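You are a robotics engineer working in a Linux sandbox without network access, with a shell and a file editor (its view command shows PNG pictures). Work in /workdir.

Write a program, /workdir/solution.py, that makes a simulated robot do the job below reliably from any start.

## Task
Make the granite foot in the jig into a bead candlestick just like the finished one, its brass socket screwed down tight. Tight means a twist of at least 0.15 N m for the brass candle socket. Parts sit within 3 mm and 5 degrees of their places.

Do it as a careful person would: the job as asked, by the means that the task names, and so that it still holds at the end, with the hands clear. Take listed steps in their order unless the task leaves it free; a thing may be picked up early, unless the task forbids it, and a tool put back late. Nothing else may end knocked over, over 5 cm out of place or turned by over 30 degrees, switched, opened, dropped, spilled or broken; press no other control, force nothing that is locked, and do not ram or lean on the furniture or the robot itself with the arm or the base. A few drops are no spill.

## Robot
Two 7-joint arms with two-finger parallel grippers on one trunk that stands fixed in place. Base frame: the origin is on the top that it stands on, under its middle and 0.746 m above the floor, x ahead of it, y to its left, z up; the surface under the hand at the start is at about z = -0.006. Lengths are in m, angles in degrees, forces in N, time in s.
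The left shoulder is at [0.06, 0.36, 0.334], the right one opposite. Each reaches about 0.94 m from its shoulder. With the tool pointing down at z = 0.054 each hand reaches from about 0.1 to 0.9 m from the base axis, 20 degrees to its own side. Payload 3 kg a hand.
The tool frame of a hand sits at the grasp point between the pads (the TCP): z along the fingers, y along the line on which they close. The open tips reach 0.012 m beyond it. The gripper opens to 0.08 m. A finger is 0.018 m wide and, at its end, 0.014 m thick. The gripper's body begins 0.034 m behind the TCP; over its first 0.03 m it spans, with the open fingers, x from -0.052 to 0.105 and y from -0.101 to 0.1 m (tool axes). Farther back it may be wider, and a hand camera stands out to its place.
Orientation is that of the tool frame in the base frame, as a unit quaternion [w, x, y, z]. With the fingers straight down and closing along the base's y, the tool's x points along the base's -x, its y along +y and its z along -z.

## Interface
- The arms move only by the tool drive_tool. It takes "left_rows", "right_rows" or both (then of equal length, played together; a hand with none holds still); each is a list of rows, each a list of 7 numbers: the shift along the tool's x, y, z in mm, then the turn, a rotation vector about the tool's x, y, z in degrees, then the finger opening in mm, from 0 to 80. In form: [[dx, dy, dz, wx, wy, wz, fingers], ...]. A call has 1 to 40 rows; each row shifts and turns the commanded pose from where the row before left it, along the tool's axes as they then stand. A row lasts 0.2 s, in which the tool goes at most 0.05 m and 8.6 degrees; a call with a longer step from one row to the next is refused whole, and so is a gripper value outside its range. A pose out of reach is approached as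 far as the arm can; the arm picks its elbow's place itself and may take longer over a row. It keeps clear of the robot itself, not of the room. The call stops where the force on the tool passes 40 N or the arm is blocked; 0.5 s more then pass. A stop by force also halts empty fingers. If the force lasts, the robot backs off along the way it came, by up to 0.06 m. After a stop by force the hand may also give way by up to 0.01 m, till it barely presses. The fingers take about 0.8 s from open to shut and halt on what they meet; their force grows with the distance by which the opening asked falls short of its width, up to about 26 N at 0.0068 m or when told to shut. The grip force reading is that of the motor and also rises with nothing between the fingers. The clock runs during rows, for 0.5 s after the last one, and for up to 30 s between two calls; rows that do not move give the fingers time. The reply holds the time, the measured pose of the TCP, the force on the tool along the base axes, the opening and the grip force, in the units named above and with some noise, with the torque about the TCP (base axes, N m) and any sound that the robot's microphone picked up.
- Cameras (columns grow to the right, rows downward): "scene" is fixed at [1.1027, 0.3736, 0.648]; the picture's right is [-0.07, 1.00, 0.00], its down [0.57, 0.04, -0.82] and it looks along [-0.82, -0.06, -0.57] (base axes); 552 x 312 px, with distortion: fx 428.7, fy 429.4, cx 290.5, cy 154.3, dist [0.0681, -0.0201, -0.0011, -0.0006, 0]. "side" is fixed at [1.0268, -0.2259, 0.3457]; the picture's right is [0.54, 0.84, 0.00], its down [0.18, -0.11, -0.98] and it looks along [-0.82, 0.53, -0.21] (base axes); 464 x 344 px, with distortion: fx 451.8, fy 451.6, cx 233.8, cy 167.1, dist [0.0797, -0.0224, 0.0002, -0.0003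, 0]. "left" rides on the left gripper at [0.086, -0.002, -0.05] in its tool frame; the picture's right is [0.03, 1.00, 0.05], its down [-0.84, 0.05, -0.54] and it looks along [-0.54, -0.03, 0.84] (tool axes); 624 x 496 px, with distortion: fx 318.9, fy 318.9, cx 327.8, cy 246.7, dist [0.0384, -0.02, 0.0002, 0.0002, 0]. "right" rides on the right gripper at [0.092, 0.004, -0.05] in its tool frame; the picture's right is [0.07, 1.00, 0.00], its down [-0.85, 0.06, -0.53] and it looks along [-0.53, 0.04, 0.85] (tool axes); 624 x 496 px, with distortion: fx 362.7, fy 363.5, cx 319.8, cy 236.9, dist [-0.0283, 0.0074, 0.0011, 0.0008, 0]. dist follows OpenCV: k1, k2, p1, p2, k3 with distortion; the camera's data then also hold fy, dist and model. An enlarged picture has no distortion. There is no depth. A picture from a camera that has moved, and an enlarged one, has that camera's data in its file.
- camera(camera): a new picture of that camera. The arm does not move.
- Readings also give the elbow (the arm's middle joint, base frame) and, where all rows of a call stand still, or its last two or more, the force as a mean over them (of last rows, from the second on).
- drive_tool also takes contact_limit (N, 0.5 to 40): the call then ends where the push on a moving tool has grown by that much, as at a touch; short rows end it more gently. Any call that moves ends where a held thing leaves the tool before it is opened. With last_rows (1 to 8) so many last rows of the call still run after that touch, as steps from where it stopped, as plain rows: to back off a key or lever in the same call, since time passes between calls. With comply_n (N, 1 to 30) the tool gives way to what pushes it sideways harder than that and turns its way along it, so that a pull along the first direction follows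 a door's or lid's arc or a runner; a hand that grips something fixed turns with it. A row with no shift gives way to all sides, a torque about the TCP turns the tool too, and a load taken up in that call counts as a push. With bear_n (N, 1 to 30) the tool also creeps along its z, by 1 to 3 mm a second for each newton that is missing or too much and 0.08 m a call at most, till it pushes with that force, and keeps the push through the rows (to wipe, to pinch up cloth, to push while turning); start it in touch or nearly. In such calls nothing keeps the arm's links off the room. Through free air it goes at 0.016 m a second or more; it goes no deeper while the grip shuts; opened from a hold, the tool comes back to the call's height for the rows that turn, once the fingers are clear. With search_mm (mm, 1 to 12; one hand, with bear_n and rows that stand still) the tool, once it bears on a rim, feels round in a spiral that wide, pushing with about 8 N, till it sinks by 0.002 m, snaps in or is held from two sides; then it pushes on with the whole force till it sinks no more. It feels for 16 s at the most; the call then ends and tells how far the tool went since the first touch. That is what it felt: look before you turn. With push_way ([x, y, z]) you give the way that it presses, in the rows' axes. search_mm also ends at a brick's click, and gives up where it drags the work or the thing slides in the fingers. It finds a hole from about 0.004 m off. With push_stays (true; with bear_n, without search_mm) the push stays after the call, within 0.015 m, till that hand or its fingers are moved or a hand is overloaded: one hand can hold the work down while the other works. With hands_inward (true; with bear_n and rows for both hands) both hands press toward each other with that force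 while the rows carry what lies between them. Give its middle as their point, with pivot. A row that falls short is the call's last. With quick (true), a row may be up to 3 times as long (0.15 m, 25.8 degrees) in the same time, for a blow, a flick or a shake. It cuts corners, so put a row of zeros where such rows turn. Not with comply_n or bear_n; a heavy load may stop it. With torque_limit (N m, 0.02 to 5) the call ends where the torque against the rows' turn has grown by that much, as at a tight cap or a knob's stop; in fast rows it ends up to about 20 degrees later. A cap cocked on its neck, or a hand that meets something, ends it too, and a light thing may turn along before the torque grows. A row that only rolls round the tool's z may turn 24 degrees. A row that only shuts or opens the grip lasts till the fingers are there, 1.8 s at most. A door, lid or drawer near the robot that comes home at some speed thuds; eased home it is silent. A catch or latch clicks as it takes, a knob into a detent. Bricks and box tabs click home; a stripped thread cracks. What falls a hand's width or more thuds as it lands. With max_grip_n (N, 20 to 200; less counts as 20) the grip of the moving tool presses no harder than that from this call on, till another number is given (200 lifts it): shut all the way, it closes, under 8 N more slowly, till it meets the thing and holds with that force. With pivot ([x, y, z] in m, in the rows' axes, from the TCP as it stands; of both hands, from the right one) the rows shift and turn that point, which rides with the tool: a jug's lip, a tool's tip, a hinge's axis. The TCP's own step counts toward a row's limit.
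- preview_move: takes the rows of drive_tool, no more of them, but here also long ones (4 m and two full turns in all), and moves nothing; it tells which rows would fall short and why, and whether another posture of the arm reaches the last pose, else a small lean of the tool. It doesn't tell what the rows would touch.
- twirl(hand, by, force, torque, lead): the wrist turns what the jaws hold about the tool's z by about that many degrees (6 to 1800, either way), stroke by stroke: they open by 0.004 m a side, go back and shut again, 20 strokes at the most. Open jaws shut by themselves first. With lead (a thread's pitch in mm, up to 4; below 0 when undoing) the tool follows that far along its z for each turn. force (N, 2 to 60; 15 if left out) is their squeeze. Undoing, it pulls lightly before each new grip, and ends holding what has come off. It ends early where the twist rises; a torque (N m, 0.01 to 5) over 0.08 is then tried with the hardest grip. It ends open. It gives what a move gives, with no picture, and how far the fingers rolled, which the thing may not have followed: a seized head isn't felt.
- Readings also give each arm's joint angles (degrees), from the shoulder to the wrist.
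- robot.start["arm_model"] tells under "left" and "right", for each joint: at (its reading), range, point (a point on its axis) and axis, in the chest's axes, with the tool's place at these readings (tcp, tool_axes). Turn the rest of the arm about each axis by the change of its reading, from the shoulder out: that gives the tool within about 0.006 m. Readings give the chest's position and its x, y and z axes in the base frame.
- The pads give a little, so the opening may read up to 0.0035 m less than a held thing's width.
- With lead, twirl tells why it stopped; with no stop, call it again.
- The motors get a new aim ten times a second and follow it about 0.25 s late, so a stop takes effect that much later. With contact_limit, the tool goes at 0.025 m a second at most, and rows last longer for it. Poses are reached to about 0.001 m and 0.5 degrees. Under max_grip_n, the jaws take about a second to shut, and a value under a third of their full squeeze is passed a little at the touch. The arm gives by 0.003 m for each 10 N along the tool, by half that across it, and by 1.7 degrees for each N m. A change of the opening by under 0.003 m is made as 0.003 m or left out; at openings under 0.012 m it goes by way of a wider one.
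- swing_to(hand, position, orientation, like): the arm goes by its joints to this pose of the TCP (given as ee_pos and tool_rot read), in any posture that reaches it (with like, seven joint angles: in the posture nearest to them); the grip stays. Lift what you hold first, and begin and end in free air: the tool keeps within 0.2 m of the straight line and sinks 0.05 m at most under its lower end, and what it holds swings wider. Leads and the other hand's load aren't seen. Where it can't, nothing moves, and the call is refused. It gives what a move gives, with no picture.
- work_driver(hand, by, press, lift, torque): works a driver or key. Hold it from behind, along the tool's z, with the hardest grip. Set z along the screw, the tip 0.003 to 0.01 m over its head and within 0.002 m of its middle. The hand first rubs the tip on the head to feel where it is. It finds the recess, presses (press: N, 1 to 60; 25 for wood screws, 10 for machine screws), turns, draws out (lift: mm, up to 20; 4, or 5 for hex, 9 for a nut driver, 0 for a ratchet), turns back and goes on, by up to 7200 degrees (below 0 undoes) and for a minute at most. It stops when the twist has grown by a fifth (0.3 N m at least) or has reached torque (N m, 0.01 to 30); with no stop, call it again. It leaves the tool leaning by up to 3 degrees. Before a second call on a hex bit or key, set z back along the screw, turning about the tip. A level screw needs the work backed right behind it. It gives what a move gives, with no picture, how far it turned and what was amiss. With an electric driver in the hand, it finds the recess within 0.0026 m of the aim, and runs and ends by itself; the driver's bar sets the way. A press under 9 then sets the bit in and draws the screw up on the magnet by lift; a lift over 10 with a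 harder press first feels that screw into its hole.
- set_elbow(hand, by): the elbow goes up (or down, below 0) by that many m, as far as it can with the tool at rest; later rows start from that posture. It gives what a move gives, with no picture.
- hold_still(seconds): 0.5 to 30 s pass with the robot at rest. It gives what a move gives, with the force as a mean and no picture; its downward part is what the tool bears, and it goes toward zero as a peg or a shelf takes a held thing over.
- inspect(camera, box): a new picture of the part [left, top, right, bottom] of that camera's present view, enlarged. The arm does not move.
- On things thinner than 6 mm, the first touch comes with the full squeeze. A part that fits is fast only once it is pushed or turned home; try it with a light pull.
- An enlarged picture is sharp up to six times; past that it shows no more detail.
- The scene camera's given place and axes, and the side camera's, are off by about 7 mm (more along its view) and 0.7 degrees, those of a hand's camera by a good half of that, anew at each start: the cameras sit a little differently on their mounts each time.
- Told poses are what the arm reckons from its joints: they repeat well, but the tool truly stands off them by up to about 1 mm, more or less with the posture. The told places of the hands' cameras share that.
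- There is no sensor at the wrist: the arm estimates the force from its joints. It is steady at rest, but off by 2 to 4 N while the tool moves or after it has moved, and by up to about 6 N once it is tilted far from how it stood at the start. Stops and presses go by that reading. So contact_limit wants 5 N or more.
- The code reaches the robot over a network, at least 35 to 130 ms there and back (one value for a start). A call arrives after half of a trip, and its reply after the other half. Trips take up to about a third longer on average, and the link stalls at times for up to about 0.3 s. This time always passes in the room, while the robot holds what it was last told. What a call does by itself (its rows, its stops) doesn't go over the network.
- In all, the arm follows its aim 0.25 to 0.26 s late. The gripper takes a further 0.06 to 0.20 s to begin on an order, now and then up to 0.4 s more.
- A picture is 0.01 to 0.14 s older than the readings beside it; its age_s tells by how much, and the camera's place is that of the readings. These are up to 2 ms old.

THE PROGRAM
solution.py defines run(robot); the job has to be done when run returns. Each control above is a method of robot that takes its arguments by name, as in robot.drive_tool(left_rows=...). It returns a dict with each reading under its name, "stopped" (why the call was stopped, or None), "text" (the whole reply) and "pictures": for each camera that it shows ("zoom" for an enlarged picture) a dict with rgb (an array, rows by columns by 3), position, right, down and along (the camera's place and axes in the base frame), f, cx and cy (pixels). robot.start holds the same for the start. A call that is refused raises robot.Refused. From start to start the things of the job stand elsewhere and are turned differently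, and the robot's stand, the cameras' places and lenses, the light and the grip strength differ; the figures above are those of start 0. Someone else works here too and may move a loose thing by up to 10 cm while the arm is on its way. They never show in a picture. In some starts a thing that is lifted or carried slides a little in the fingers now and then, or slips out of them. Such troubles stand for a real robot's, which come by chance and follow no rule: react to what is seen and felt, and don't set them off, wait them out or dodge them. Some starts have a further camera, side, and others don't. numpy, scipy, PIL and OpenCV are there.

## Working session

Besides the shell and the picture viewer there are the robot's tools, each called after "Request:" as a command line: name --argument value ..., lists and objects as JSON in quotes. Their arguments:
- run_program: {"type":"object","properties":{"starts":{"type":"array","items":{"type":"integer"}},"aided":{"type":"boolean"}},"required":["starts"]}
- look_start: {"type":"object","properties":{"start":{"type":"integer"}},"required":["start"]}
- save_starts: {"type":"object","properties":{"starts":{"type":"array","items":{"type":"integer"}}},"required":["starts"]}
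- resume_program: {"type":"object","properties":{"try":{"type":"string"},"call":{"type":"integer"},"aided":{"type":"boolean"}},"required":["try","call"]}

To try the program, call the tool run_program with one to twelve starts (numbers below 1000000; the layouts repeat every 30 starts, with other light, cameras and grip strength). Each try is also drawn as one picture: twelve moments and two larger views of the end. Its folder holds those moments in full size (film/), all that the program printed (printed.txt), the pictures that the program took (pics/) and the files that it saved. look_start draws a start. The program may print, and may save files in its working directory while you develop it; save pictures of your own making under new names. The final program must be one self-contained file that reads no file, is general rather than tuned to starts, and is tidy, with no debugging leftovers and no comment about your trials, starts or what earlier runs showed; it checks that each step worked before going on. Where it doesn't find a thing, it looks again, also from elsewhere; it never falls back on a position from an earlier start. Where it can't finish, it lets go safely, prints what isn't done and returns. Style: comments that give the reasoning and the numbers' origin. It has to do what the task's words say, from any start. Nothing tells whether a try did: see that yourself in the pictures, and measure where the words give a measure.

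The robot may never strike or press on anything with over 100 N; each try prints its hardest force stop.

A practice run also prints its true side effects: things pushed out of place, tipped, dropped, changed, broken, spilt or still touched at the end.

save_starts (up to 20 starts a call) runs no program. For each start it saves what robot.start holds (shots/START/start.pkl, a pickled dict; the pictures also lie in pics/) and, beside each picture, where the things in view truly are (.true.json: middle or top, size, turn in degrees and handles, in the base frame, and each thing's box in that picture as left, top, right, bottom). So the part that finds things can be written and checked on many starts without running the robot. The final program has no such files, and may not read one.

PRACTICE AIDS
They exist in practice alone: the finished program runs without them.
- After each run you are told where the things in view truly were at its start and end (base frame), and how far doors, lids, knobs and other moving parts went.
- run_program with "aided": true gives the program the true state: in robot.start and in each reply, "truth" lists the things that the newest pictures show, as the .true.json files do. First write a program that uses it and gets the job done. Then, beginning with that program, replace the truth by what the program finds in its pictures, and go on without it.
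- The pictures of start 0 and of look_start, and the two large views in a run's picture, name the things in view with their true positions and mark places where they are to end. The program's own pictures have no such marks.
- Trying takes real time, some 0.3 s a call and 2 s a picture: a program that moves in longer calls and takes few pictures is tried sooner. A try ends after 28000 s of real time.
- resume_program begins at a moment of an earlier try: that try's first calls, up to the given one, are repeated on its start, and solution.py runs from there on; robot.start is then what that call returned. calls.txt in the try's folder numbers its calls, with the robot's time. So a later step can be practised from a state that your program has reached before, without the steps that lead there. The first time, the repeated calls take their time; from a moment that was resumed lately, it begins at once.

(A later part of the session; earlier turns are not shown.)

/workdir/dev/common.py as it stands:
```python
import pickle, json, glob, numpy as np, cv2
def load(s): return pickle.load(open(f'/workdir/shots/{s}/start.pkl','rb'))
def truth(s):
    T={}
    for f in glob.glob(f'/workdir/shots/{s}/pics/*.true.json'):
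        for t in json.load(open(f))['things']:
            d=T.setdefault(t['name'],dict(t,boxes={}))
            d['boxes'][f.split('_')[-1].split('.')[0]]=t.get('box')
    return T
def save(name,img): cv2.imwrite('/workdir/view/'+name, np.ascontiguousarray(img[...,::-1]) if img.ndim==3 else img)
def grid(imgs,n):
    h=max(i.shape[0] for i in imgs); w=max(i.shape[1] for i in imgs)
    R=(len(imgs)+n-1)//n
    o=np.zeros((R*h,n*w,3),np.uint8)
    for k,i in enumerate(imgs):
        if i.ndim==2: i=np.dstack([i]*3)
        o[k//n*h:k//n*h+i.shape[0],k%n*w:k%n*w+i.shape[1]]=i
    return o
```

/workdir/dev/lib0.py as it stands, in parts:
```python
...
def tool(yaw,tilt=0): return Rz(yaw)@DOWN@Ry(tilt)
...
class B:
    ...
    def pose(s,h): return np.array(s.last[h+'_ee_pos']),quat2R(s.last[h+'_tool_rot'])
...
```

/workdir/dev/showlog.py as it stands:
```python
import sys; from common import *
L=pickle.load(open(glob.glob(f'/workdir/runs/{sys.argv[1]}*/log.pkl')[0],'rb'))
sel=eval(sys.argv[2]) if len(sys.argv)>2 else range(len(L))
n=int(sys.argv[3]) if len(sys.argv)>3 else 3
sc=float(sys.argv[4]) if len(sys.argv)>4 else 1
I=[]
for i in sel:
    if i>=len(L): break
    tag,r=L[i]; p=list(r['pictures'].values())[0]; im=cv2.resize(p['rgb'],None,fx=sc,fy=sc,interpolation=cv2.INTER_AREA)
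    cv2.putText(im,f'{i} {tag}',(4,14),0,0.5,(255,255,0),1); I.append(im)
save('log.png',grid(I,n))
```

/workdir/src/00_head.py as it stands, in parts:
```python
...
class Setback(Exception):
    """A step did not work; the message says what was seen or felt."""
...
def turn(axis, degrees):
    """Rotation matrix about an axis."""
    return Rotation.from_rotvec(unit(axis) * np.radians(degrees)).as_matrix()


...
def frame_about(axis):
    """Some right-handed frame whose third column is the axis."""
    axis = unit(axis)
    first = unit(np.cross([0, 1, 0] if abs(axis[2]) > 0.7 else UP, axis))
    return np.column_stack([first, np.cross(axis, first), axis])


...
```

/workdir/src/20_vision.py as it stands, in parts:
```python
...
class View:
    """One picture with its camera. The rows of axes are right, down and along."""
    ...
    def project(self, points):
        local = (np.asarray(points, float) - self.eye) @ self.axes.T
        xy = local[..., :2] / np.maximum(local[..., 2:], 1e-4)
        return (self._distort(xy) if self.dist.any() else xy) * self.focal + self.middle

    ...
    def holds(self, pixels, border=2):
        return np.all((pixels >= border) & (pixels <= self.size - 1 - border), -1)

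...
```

```bash
cd /workdir; cat > src/10_arm.py <<'EOF'


# ---------------------------------------------------------------------------
# The arms: kinematics, clearance and free ways
# ---------------------------------------------------------------------------
# The robot's own moves ignore the room, so the program works out postures and ways itself.

SHOULDER = {"left": np.array([0.06, 0.36, 0.334]), "right": np.array([0.06, -0.36, 0.334])}
# The axes in arm_model are those of a Franka Panda. These are its modified Denavit-Hartenberg
# rows (a, d, alpha), ending at the TCP, and the way from readings to its angles.
LINKS = [(0, 0, 0), (0, 0, -90), (0, 0.316, 90), (0.0825, 0, 90),
         (-0.0825, 0.384, -90), (0, 0, 90), (0.088, 0.207, 90)]
JOINT_SIGN = {"left": np.array([-1, 1, -1, -1, -1, -1, -1]), "right": np.array([1, 1, 1, -1, 1, -1, 1])}
JOINT_ZERO = np.array([0, 0, 0, 0, 0, 180, 180])
JOINT_LOW = np.array([-164, -99, -164, 6, -164, -33, -209])
JOINT_HIGH = np.array([164, 99, 164, 174, 164, 179, 119])


def link_frames(hand, joints):
    """The seven links' 4 x 4 frames for each posture; the last is the tool's."""
    angles = np.radians(np.atleast_2d(joints) * JOINT_SIGN[hand] + JOINT_ZERO)
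    frame, frames = np.eye(4), []
    frame[:3, 3] = SHOULDER[hand]
    for (a, d, alpha), angle in zip(LINKS, angles.T):
        ca, sa, c, s = np.cos(np.radians(alpha)), np.sin(np.radians(alpha)), np.cos(angle), np.sin(angle)
        step = np.tile([[0, 0, 0, a], [0, 0, -sa, -sa * d], [0, 0, ca, ca * d], [0, 0, 0, 1]], (len(c), 1, 1))
        step[:, :3, 0] = np.column_stack([c, s * ca, s * sa])
        step[:, :3, 1] = np.column_stack([-s, c * ca, c * sa])
        frame = frame @ step
        frames.append(frame)
    return np.stack(frames, 1)


def joint_room(joints):
    """Degrees left to the nearest end of a joint's range."""
    return np.minimum(joints - JOINT_LOW, JOINT_HIGH - joints).min(-1)


def postures_for(hand, position, rotation):
    """The postures that reach a pose, in closed form, for every third degree of the last joint."""
    q7 = np.radians(np.arange(JOINT_LOW[6], JOINT_HIGH[6], 3.0) * JOINT_SIGN[hand][6] + 180)[:, None]
    x6 = rotation[:, 0] * np.cos(q7) - rotation[:, 1] * np.sin(q7)
    y6 = -rotation[:, 2]
    wrist = position + 0.207 * y6 - 0.088 * x6 - SHOULDER[hand]
    upper, fore = np.hypot(0.316, 0.0825), np.hypot(0.384, 0.0825)

    def dot(a, b):
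        return (a * b).sum(1, keepdims=True)

    found = []
    with np.errstate(invalid="ignore"):
        # The distance from shoulder to wrist sets the elbow's angle ...
        q4 = (np.arccos((upper ** 2 + fore ** 2 - dot(wrist, wrist)) / (2 * upper * fore))
              + np.arctan2(0.316, 0.0825) + np.arctan2(0.384, 0.0825) - 2 * np.pi)
        across = 0.0825 * np.cos(q4) + 0.316 * np.sin(q4) - 0.0825
        along = 0.316 * np.cos(q4) - 0.0825 * np.sin(q4) + 0.384
        a, b = dot(wrist, x6), dot(wrist, y6)
        # ... and the forearm and the shoulder each have two ways to fit that triangle.
        for bend, flip in itertools.product((1, -1), repeat=2):
            q6 = (np.arctan2(a, b) + bend * np.arccos(along / np.hypot(a, b)) + 0.5) % (2 * np.pi) - 0.5
            z5, x5 = x6 * np.sin(q6) + y6 * np.cos(q6), x6 * np.cos(q6) - y6 * np.sin(q6)
            x4 = (wrist - along * z5) / across
            q5 = np.arctan2(-dot(x5, np.cross(x4, z5)), dot(x5, x4))
            x3, z3 = x4 * np.cos(q4) - z5 * np.sin(q4), x4 * np.sin(q4) + z5 * np.cos(q4)
            q1, q2 = np.arctan2(flip * z3[:, 1:2], flip * z3[:, :1]), flip * np.arccos(z3[:, 2:])
            z2 = np.hstack([-np.sin(q1), np.cos(q1), 0 * q1])
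            q3 = np.arctan2(dot(x3, z2), dot(x3, np.cross(z2, z3)))
            found.append(np.hstack([q1, q2, q3, q4, q5, q6, q7]))
        joints = (np.degrees(np.concatenate(found)) - JOINT_ZERO) * JOINT_SIGN[hand]
        return joints[joint_room(joints) > 3]


def jacobians(frames):
    """Tool motion per joint motion; a radian counts like a quarter of a metre."""
    axes, origins = frames[..., :3, 2], frames[..., :3, 3]
    return np.concatenate([np.cross(axes, origins[:, -1:] - origins), 0.25 * axes], 2).transpose(0, 2, 1)


def follow(hand, joints, poses):
    """Postures (start, pose, joint) when rows lead each start through the poses, and which starts
    get through. Rows move the joints as little as they can, so the same is done here."""
    joints, track = np.atleast_2d(joints), []
    through = np.ones(len(joints), bool)
    for position, rotation in poses:
        before = joints
        for _ in range(3):
            frames = link_frames(hand, joints)
            twist = Rotation.from_matrix(rotation @ frames[:, 6, :3, :3].transpose(0, 2, 1)).as_rotvec()
            miss = np.hstack([position - frames[:, 6, :3, 3], 0.25 * twist])[..., None]
            slopes = jacobians(frames)
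            back = slopes.transpose(0, 2, 1)
            joints = joints + np.degrees(back @ np.linalg.solve(slopes @ back + 1e-5 * np.eye(6), miss))[..., 0]
        through &= (np.abs(miss).max((1, 2)) < MM) & (np.abs(joints - before).max(1) < 30) & (joint_room(joints) > 2)
        track.append(joints)
    return np.stack(track, 1), through


def ball_row(first, last, radius, count):
    return [(*point, radius) for point in np.linspace(first, last, count)]


# Balls (x, y, z, radius) that wrap links 1 to 6 in their own frames, after the Panda's outline.
LINK_BALLS = [np.array(balls) for balls in (
    [(0, -0.075, 0, 0.06), (0, -0.03, 0, 0.06), (0, -0.03, -0.07, 0.06)],
    [(0, 0, 0.075, 0.06), (0, -0.06, 0.035, 0.06), (0, -0.12, 0, 0.06), (0, -0.17, 0, 0.06)],
    [(0, 0, -0.1, 0.06), (0.02, 0.01, -0.05, 0.055), (0.08, 0.06, 0, 0.055), (0.08, 0.02, 0, 0.055)],
    [(0, 0, 0.06, 0.055), (0, 0, 0.02, 0.055), (-0.06, 0.05, 0.01, 0.055), (-0.08, 0.095, 0, 0.06)],
    [(0, 0, -0.22, 0.06), (0, 0.05, -0.18, 0.05), *ball_row((0, 0.08, -0.14), (0, 0.095, -0.05), 0.033, 4),
     (0, 0.07, 0, 0.06)],
    [(0, 0, 0, 0.052), (0.04, 0.01, 0, 0.052), (0.085, -0.01, 0, 0.052), (0.085, 0.035, 0, 0.052)])]


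def hand_balls(opening):
    """Balls that wrap the hand in the tool frame. The edges that come nearest the work get small ones."""
    balls = ball_row((0, 0, -0.115), (0, 0, -0.15), 0.05, 2)                        # flange
    balls += ball_row((0, -0.062, -0.122), (0, 0.062, -0.122), 0.03, 2)             # its buttons
    balls += ball_row((0.03, 0, -0.1), (0.08, 0, -0.083), 0.007, 7) + [(0.1, 0, -0.071, 0.024)]     # camera
    balls += [(-0.036, 0, -0.065, 0.018)]                                           # box on the other side
    for z in (-0.05, -0.08):
        balls += ball_row((-0.048, -0.016, z), (-0.048, 0.016, z), 0.006, 4)
        balls += ball_row((0, -0.083, z - 0.004), (0, 0.083, z - 0.004), 0.021, 9)  # body
    for side in (-1, 1):
        balls += ball_row((side * 0.0135, -0.096, -0.0395), (side * 0.0135, 0.096, -0.0395), 0.006, 17)
        y = side * opening / 2
        balls += ball_row((0, y + side * 0.007, -0.002), (0, y + side * 0.016, -0.028), 0.0105, 4)
        balls += ball_row((-0.003, y + side * 0.007, 0.005), (0.003, y + side * 0.007, 0.005), 0.008, 2)
    return np.array(balls)


def carried(frames, balls):
    """Balls given in a moving frame, placed for each of its poses."""
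    centres = balls[:, :3] @ frames[:, :3, :3].transpose(0, 2, 1) + frames[:, None, :3, 3]
    return np.dstack([centres, np.broadcast_to(balls[:, 3], centres.shape[:2])])


def pose_frames(poses):
    frames = np.tile(np.eye(4), (len(poses), 1, 1))
    frames[:, :3, 3], frames[:, :3, :3] = zip(*poses)
    return frames


@dataclass
class Block:
    """An upright obstacle: a rectangle grown by a radius, between two heights."""
    middle: np.ndarray
    top: float
    radius: float = 0.0
    half: tuple = (0.0, 0.0)
    yaw: float = 0.0
    bottom: float = -1.0

    def gap(self, balls):
        plan = np.abs((balls[..., :2] - self.middle[:2]) @ turn(UP, self.yaw)[:2, :2]) - self.half
        side = np.linalg.norm(np.maximum(plan, 0), axis=-1) + np.minimum(plan.max(-1), 0) - self.radius
        above = np.maximum(balls[..., 2] - self.top, self.bottom - balls[..., 2])
        outside = np.hypot(np.maximum(side, 0), np.maximum(above, 0))
        return outside + np.minimum(np.maximum(side, above), 0) - balls[..., 3]


# The trunk, measured in pictures: the mast's drum and bracket, each arm's pedestal and column ...
TRUNK_BLOCKS = [Block(np.zeros(2), 0.045, 0.056), Block(np.zeros(2), 0.09, 0.04),
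                Block(np.array([-0.017, 0]), 0.122, 0.028, (0.066, 0), bottom=0.075)]
for _shoulder in SHOULDER.values():
    TRUNK_BLOCKS += [Block(_shoulder - [0.04, 0, 0], 0.05, 0.075, (0.04, 0.015)),
                     Block(_shoulder - [0.025, 0, 0], 0.11, 0.062, (0.025, 0)), Block(_shoulder, 0.3, 0.058)]
# ... and the mast's pole, which leans back, with the head on top.
TRUNK_BALLS = np.array(ball_row((-0.003, 0, 0.12), (-0.11, 0, 0.73), 0.023, 28) + [(-0.1, 0, 0.88, 0.17)])
OWN_GAP = 0.012         # the controller refuses to come nearer than about this to the robot itself
ELBOW_DOUBT = 0.012     # a swing ends some degrees from the posture asked for, so links get extra room


def ball_gap(balls, others):
    """Least gap between two sets of balls, per pose."""
    a, b = balls[..., :3], others[..., :3]
    squares = (a * a).sum(-1)[..., None] + (b * b).sum(-1)[..., None, :] - 2 * a @ np.swapaxes(b, -1, -2)
    return (np.sqrt(np.abs(squares)) - balls[..., 3:] - others[..., None, :, 3]).min((-1, -2))


@dataclass
class Surroundings:
    """What one arm has to keep clear of."""
    hand: str
    tool: np.ndarray        # balls round the hand and what it holds
    blocks: list            # things on the table
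    other_arm: np.ndarray   # balls
    table: float
    seen_middle: np.ndarray
    seen_radius: float

    UNSEEN_HEIGHT = 0.28    # beyond the surveyed patch stand things as tall as a leaflet stand

    def _gap(self, balls, doubt=0.0):
        inside = self.seen_radius - np.linalg.norm(balls[..., :2] - self.seen_middle[:2], axis=-1)
        gaps = np.maximum(inside, balls[..., 2] - self.UNSEEN_HEIGHT) - balls[..., 3]
        for blocks, extra in ((self.blocks, doubt), (TRUNK_BLOCKS, OWN_GAP)):
            for block in blocks:
                near = balls[..., 2] - balls[..., 3] < block.top + 0.06
                if near.any():
                    gaps[near] = np.minimum(gaps[near], block.gap(balls[near]) - extra)
        robot = ball_gap(balls, np.vstack([TRUNK_BALLS, self.other_arm])) - OWN_GAP
        return np.minimum(np.minimum(gaps.min(1), robot), 0.045)

    def hand_gap(self, poses):
        """Clearance of the hand alone. The table is left out: the fingers work just over it."""
        return self._gap(carried(pose_frames(poses), self.tool))

    def link_gap(self, joints):
        """Clearance of the links, and of hand and wrist from their own shoulder."""
        frames = link_frames(self.hand, joints)
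        links = [carried(frames[:, i], balls) for i, balls in enumerate(LINK_BALLS)]
        hand = carried(frames[:, 6], self.tool[self.tool[:, 3] > 0.01])
        moving = np.hstack(links[2:])
        own = np.minimum(ball_gap(np.hstack([links[4][:, 2:], links[5], hand]), np.hstack(links[:2])) - OWN_GAP,
                         ball_gap(hand[:, 4:], links[4][:, :4]) + 0.01)
        return np.min([self._gap(moving, ELBOW_DOUBT), own,
                       (moving[..., 2] - moving[..., 3]).min(1) - self.table - 0.04], 0)

    def gap(self, joints):
        """Clearance of the whole arm on its way."""
        hand = carried(link_frames(self.hand, joints)[:, 6], self.tool)
        return np.min([self.link_gap(joints), self._gap(hand), (hand[..., 2] - hand[..., 3]).min(1) - self.table], 0)


def joint_line(first, last, step=3.0):
    return np.linspace(first, last, int(np.linalg.norm((last - first) * JOINT_WEIGHT) / step) + 2)


JOINT_WEIGHT = np.array([1, 1, 1, 1, 0.7, 0.7, 0.4])   # roughly how far each joint throws the hand
TRAVEL_GAP = 0.025


def find_way(room, start, goal, rng):
    """Postures joined by free straight lines in joint space (RRT-Connect, then shortcuts)."""
    ends = np.array([start, goal])
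    end_gaps = room.gap(ends)

    def free_part(first, last):
        line = joint_line(first, last)
        # Near an end that is tight itself, the way only has to be about as clear as that end.
        away = np.linalg.norm((line[:, None] - ends) * JOINT_WEIGHT, axis=-1)
        needed = np.minimum((end_gaps - 2 * MM + 0.4 * MM * np.maximum(away - 10, 0)).min(1), TRAVEL_GAP)
        for at in range(1, len(line), 24):
            blocked = np.flatnonzero(room.gap(line[at:at + 24]) < needed[at:at + 24])
            if len(blocked):
                return line[max(at + blocked[0] - 2, 0)], False
        return last, True

    def grow(tree, target):
        branch = min(tree, key=lambda way: np.linalg.norm((way[-1] - target) * JOINT_WEIGHT))
        reached, arrived = free_part(branch[-1], target)
        tree.append(branch + [reached])
        return reached, arrived

    trees = [[[start]], [[goal]]]
    joined = grow(trees[0], goal)[1]
    for attempt in range(500):
        if joined:
            break
        tree, other = trees[attempt % 2], trees[1 - attempt % 2]
        target = tree[rng.integers(len(tree))][-1] + rng.normal(0, 20 + attempt / 8, 7) / JOINT_WEIGHT
        reached, _ = grow(tree, np.clip(target, JOINT_LOW + 12, JOINT_HIGH - 12))
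        joined = grow(other, reached)[1]
    if not joined:
        raise Setback(f"no free way for the {room.hand} arm")
    way = trees[0][-1] + trees[1][-1][-2::-1]
    for _ in range(3):
        points = [point for a, b in zip(way, way[1:]) for point in np.linspace(a, b, 3, endpoint=False)] + way[-1:]
        way = [points.pop()]
        while points:
            index = next((i for i in range(len(points) - 1) if free_part(way[-1], points[i])[1]), len(points) - 1)
            way.append(points[index])
            del points[index:]
    return way[::-1]
EOF
cat > dev/t.py <<'EOF'
from common import *
import time
for f in ('00_head','10_arm','20_vision'): exec(open(f'../src/{f}.py').read())
I=[]
for s in [4,7,17,18,25,21]:
    S=load(s); v=View(S['pictures']['scene']); k=600/v.size[0]
    im=cv2.resize(v.rgb,None,fx=k,fy=k)
    B=[TRUNK_BALLS]
    for h in HANDS:
        F=link_frames(h,np.array(S[h+'_joint angles']))
        B+=[carried(F[:,i],b)[0] for i,b in enumerate(LINK_BALLS+[hand_balls(0.08)])]
    m=np.zeros(im.shape[:2],np.uint8)
    for b in np.vstack(B):
        if (b[:3]-v.eye)@v.axes[2]<0.1: continue
        fr=frame_about(b[:3]-v.eye); a=np.linspace(0,6.28,20); P=b[:3]+b[3]*(np.cos(a)[:,None]*fr[:,0]+np.sin(a)[:,None]*fr[:,1])
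        cv2.fillConvexPoly(m,np.round(v.project(P)*k).astype(np.int32),1)
    for b in TRUNK_BLOCKS:
        a=np.linspace(0,6.28,40); xy=b.middle[:2]+np.stack([np.cos(a)*b.radius+np.sign(np.cos(a))*b.half[0],np.sin(a)*b.radius+np.sign(np.sin(a))*b.half[1]],1)
        P=np.vstack([np.c_[xy,np.full(40,z)] for z in (max(b.bottom,0),b.top)])
        cv2.fillConvexPoly(m,cv2.convexHull(np.round(v.project(P)*k).astype(np.int32)),1)
    cv2.drawContours(im,cv2.findContours(m,cv2.RETR_LIST,cv2.CHAIN_APPROX_NONE)[0],-1,(0,255,0),1); I.append(im)
save('o.png',grid(I,3))
J=np.array(S['left_joint angles']); F=link_frames('left',J)[0,6]
t=time.time(); P=postures_for('left',F[:3,3],F[:3,:3]); print(len(P),np.abs(link_frames('left',P)[:,6]-F).max(),time.time()-t)
EOF
cd dev; python t.py
```

```text
64 2.4643915380595516e-15 0.00131988525390625
```

View /workdir/view/o.png

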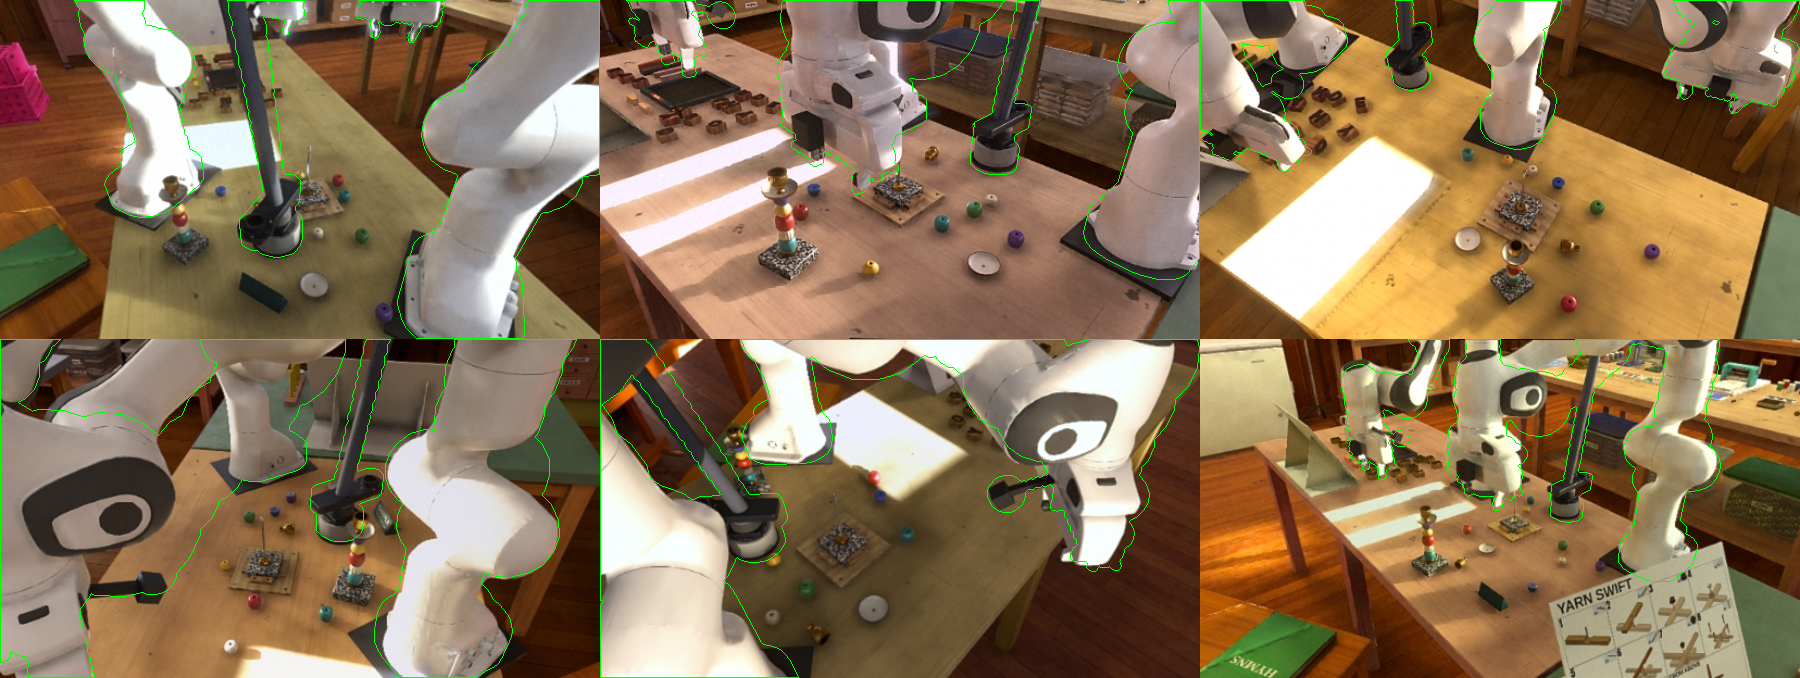

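```bash
cd /workdir/dev; cat > t.py <<'EOF'
from common import *
for f in ('00_head','10_arm','20_vision'): exec(open(f'../src/{f}.py').read())
I=[]
C=[(255,0,0),(0,255,0),(0,0,255),(255,255,0),(255,0,255),(0,255,255)]
L=pickle.load(open('../runs/007_start20/log.pkl','rb'))
jobs=[(load(s),'scene') for s in [7,18,25,4,11]]+[(dict(L[0][1].get('pose',{}),pictures=L[0][1]['pictures']),list(L[0][1]['pictures'])[0])]
for S,c in jobs:
    v=View(S['pictures'][c]); k=600/v.size[0]
    im=cv2.resize(v.rgb,None,fx=k,fy=k)
    for h in HANDS:
        if h+'_joint angles' not in S: continue
        F=link_frames(h,np.array(S[h+'_joint angles']))
        for i,bb in enumerate(LINK_BALLS):
          for b in carried(F[:,i],bb)[0]:
            if (b[:3]-v.eye)@v.axes[2]<0.1: continue
            fr=frame_about(b[:3]-v.eye); a=np.linspace(0,6.28,20); P=b[:3]+b[3]*(np.cos(a)[:,None]*fr[:,0]+np.sin(a)[:,None]*fr[:,1])
            cv2.polylines(im,[np.round(v.project(P)*k).astype(np.int32)],True,C[i],1)
            cv2.putText(im,h[0],tuple(np.round(v.project(b[:3])*k).astype(int)),0,0.5,C[i],1)
    I.append(im)
save('o.png',grid(I,3))
EOF
python t.py
```

```text
(no output)
```

View /workdir/view/o.png

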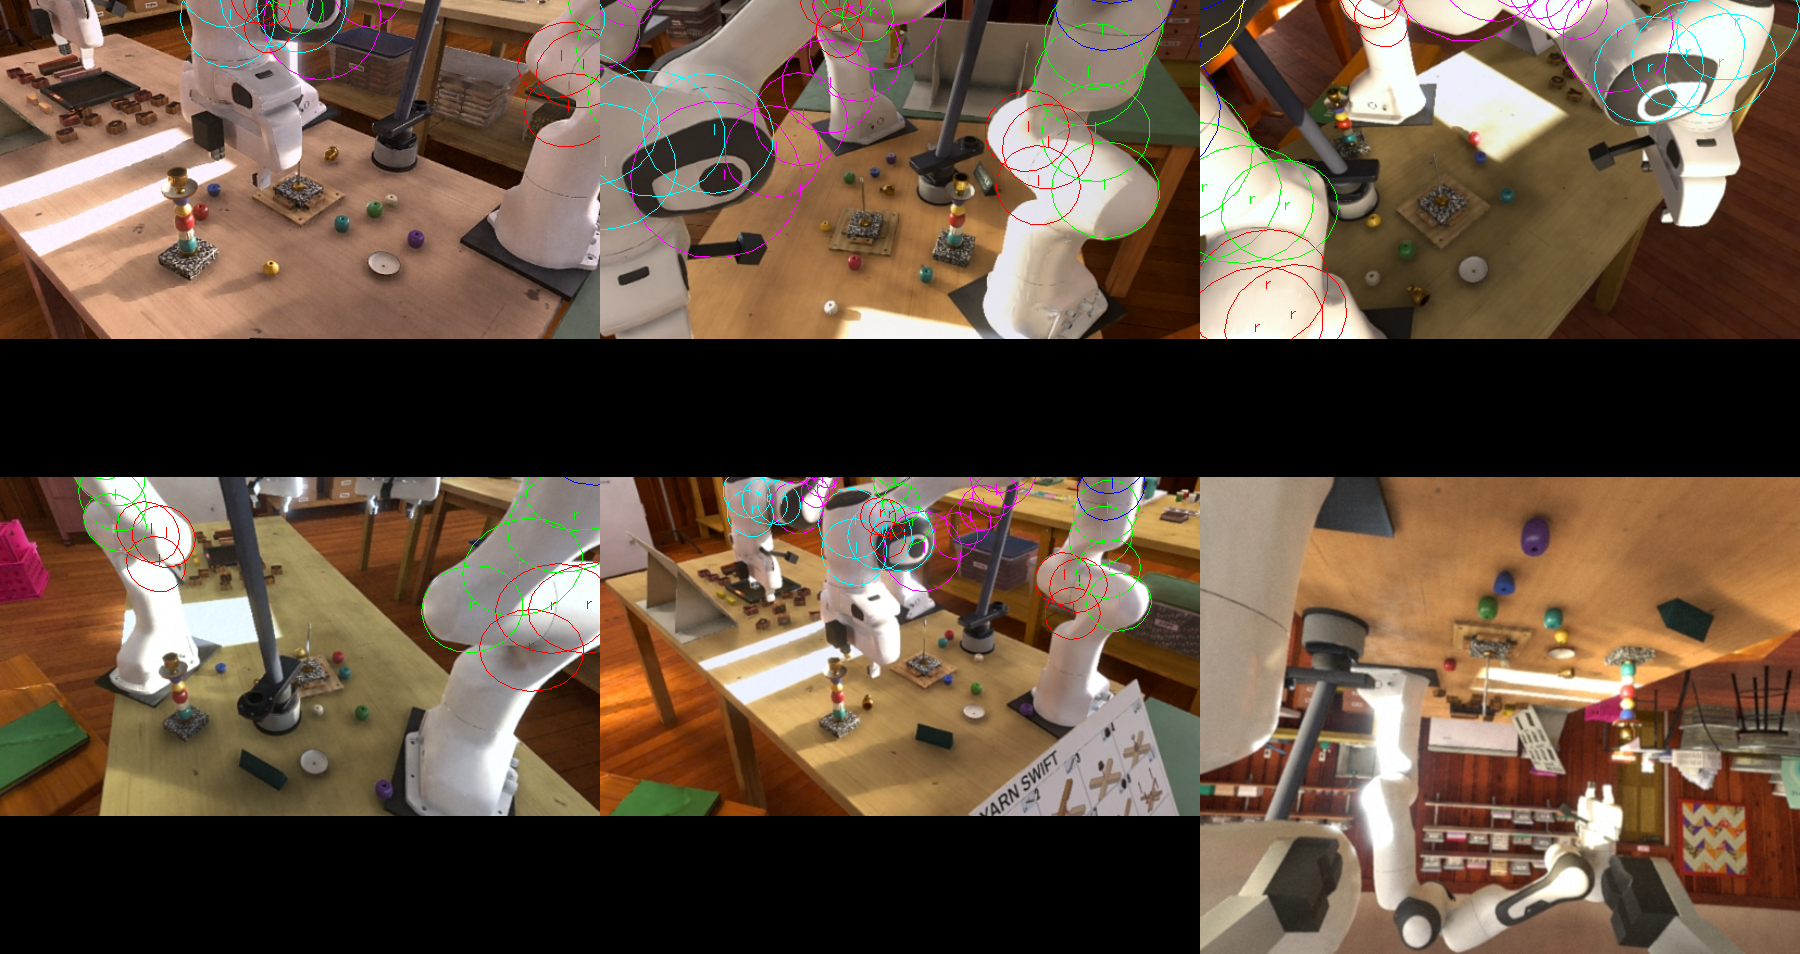

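```bash
cd /workdir/dev; cat > t.py <<'EOF'
from common import *
for f in ('00_head','10_arm','20_vision'): exec(open(f'../src/{f}.py').read())
I=[]
LINK_BALLS[4]*=[1,-1,1,1]
C=[(255,0,0),(0,255,0),(0,0,255),(255,255,0),(255,0,255),(0,255,255)]
jobs=[]
for s in range(30):
    S=load(s)
    for c in S['pictures']:
        v=View(S['pictures'][c]); n=0
        for h in HANDS:
            F=link_frames(h,np.array(S[h+'_joint angles']))[0]
            P=np.array([F[3,:3,3],F[4,:3,3],(F[3,:3,3]+F[4,:3,3])/2])
            n+=(v.holds(v.project(P),15)&((P-v.eye)@v.axes[2]>0.2)).sum()
        jobs.append((n,s,c))
jobs=sorted(jobs,reverse=True)[:6]; print(jobs)
for _,s,c in jobs:
    S=load(s)
    v=View(S['pictures'][c]); k=600/v.size[0]
    im=cv2.resize(v.rgb,None,fx=k,fy=k)
    for h in HANDS:
        if h+'_joint angles' not in S: continue
        F=link_frames(h,np.array(S[h+'_joint angles']))
        for i,bb in enumerate(LINK_BALLS):
          for b in carried(F[:,i],bb)[0]:
            if (b[:3]-v.eye)@v.axes[2]<0.1: continue
            fr=frame_about(b[:3]-v.eye); a=np.linspace(0,6.28,20); P=b[:3]+b[3]*(np.cos(a)[:,None]*fr[:,0]+np.sin(a)[:,None]*fr[:,1])
            cv2.polylines(im,[np.round(v.project(P)*k).astype(np.int32)],True,C[i],1)
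    I.append(im[:340])
save('o.png',grid(I,3))
EOF
python t.py
```

```text
[(np.int64(6), 26, 'side'), (np.int64(6), 20, 'scene'), (np.int64(6), 19, 'side'), (np.int64(5), 29, 'scene'), (np.int64(5), 24, 'side'), (np.int64(5), 8, 'side')]
```

View /workdir/view/o.png

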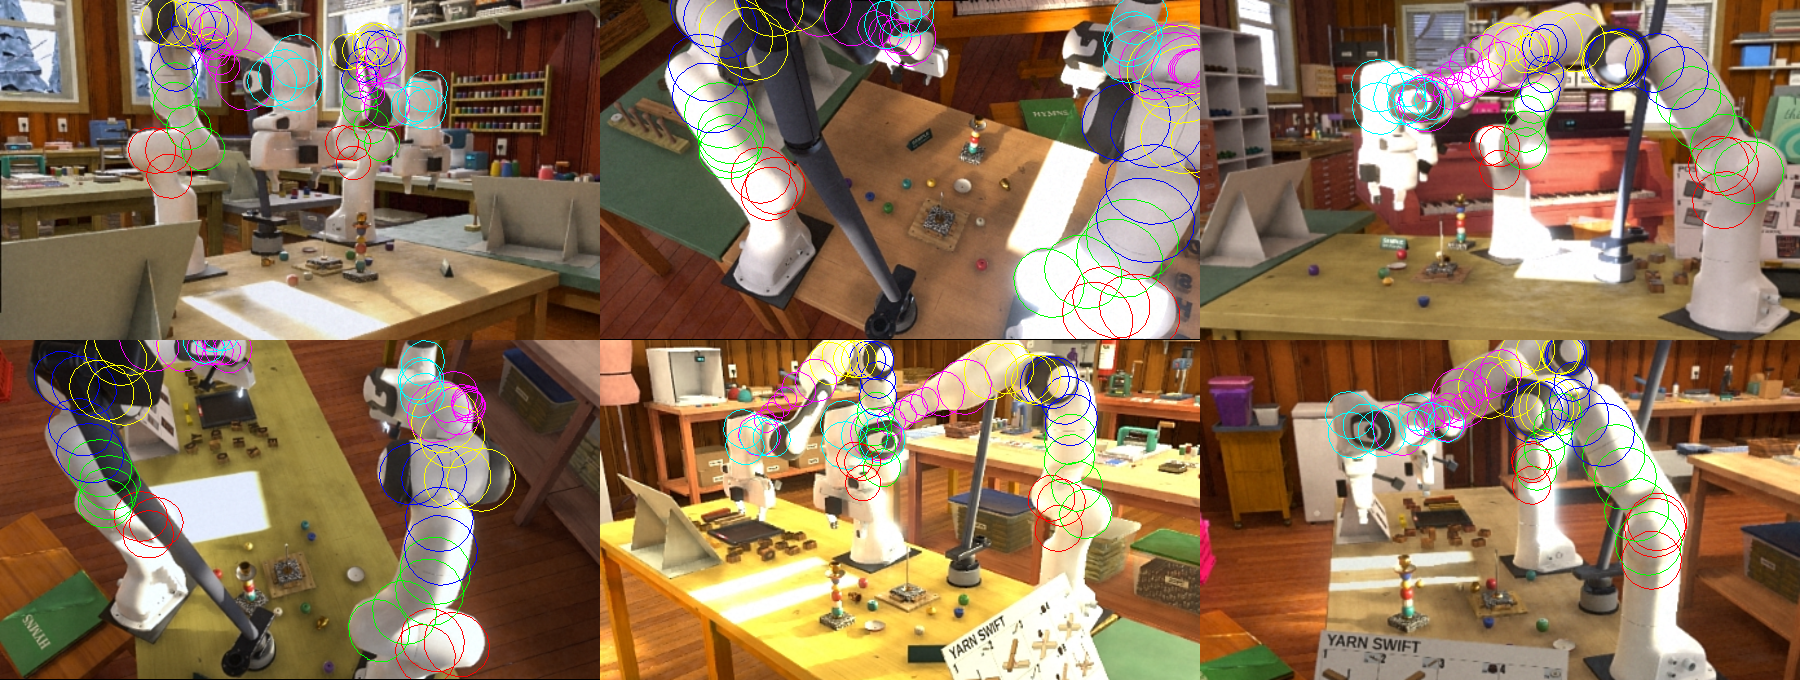

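```bash
cd /workdir/dev; cat > t.py <<'EOF'
from common import *
for f in ('00_head','10_arm','20_vision'): exec(open(f'../src/{f}.py').read())
I=[]
for s,c,box in [(26,'side',(.15,0,.8,.5)),(24,'side',(.15,0,.9,.5)),(19,'side',(.2,0,1,.5)),(8,'side',(.2,0,.9,.5)),(20,'scene',(0,0,1,1)),(29,'scene',(0,0,1,1))]:
    S=load(s)
    v=View(S['pictures'][c]); k=620/v.size[0]/(box[2]-box[0])
    im=cv2.resize(v.rgb,None,fx=k,fy=k,interpolation=cv2.INTER_CUBIC)
    for h in HANDS:
        F=link_frames(h,np.array(S[h+'_joint angles']))
        m=np.zeros(im.shape[:2],np.uint8)
        for i,bb in enumerate(LINK_BALLS):
          if h=='left' and i==4: bb=bb*[1,-1,1,1]
          for b in carried(F[:,i],bb)[0]:
            if (b[:3]-v.eye)@v.axes[2]<0.1: continue
            fr=frame_about(b[:3]-v.eye); a=np.linspace(0,6.28,20); P=b[:3]+b[3]*(np.cos(a)[:,None]*fr[:,0]+np.sin(a)[:,None]*fr[:,1])
            cv2.fillConvexPoly(m,np.round(v.project(P)*k).astype(np.int32),1)
        cv2.drawContours(im,cv2.findContours(m,cv2.RETR_LIST,cv2.CHAIN_APPROX_NONE)[0],-1,(0,255,0) if h=='left' else (255,0,255),1)
    H,W=im.shape[:2]
    I.append(im[:350,int(box[0]*W):int(box[2]*W)])
save('o.png',grid(I,3))
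S=load(0)
for h in HANDS: print(h,[(j['at'],np.round(j['point'],3).tolist(),np.round(j['axis'],2).tolist()) for j in S['arm_model'][h]['joints']] if 'joints' in S['arm_model'][h] else S['arm_model'][h].keys())
EOF
python t.py
```

```text
left dict_keys(['at', 'range', 'point', 'axis', 'slides', 'tcp', 'tool_axes'])
right dict_keys(['at', 'range', 'point', 'axis', 'slides', 'tcp', 'tool_axes'])
```

View /workdir/view/o.png

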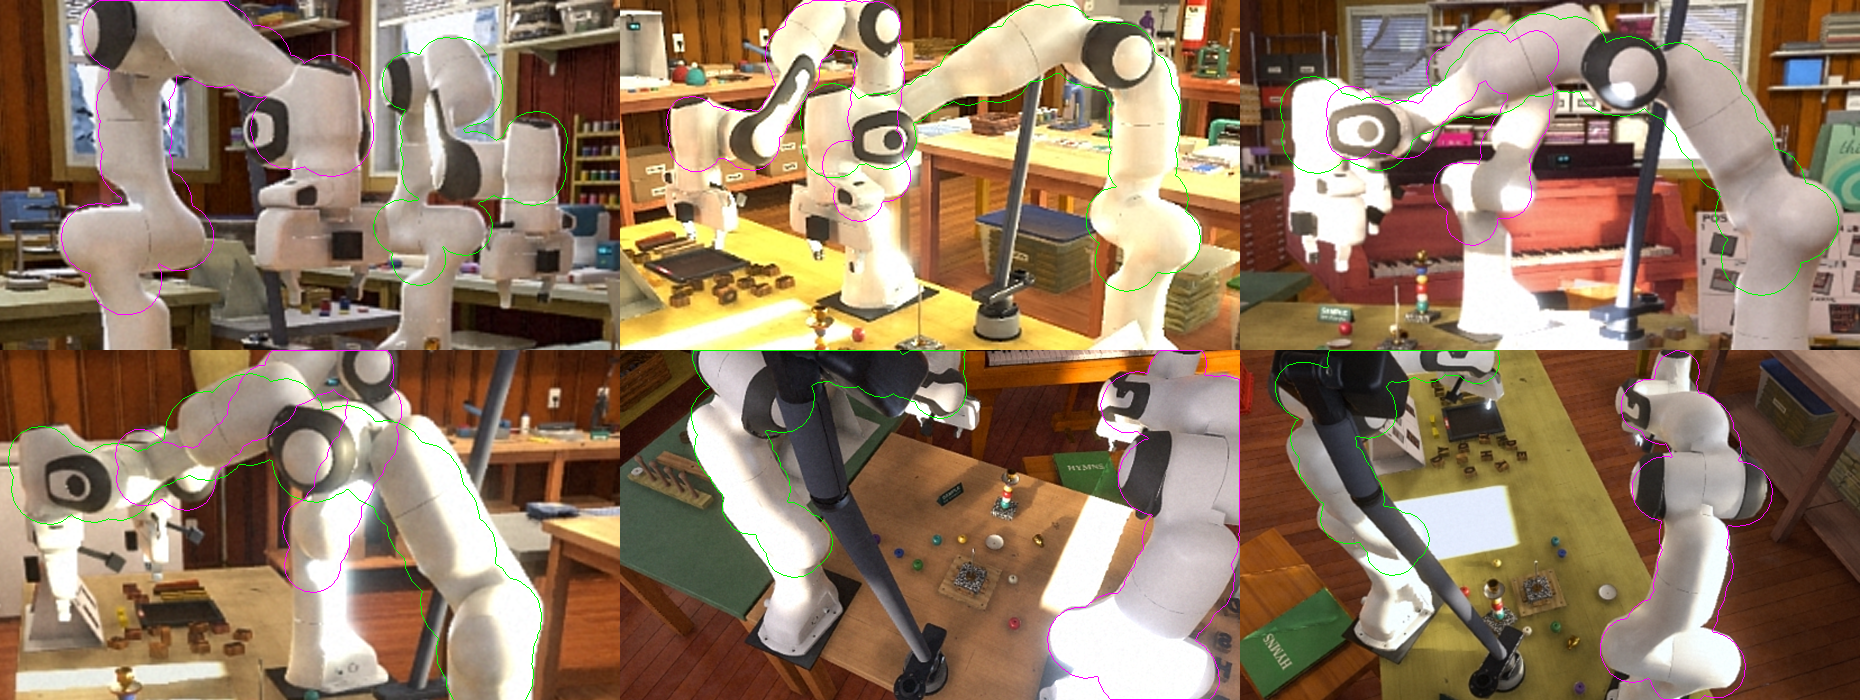

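```bash
cd /workdir; python - <<'EOF'
s=open('src/10_arm.py').read()
s=s.replace("""# Balls (x, y, z, radius) that wrap links 1 to 6 in their own frames, after the Panda's outline.
LINK_BALLS = [np.array(balls) for balls in (""","""# Balls (x, y, z, radius) that wrap links 1 to 6 in their own frames. The left arm mirrors the right.
LINK_BALLS = {"right": [np.array(balls) for balls in (""")
s=s.replace("""    [(0, 0, 0, 0.052), (0.04, 0.01, 0, 0.052), (0.085, -0.01, 0, 0.052), (0.085, 0.035, 0, 0.052)])]
""","""    [(0, 0, 0.025, 0.056), (0.04, 0.01, 0.02, 0.054), (0.085, -0.01, 0, 0.052), (0.085, 0.04, 0, 0.054)])]}
LINK_BALLS["left"] = [balls * ([1, 1, -1, 1] if i % 2 else [1, -1, 1, 1])
                      for i, balls in enumerate(LINK_BALLS["right"])]
""")
s=s.replace("enumerate(LINK_BALLS)]\n        hand","enumerate(LINK_BALLS[self.hand])]\n        hand")
open('src/10_arm.py','w').write(s)
EOF
cd dev; cat > t.py <<'EOF'
from common import *
L=pickle.load(open('../runs/003_start0/log.pkl','rb'))
def g(i): return list(L[i][1]['pictures'].values())[0]['rgb']
a=cv2.resize(g(3)[::-1,::-1][:,150:470],None,fx=2,fy=2,interpolation=cv2.INTER_CUBIC)
b=cv2.resize(g(4)[::-1,::-1][:,180:460],None,fx=2,fy=2,interpolation=cv2.INTER_CUBIC)
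c=cv2.resize(g(7)[::-1,::-1][50:215,240:350],None,fx=6,fy=6,interpolation=cv2.INTER_CUBIC)
save('o.png',grid([a,b,c],3))
EOF
python t.py; python showlog.py 010 "[1,2,5,6,8,10,11,12]" 4 0.75
```

```text
(no output)
```

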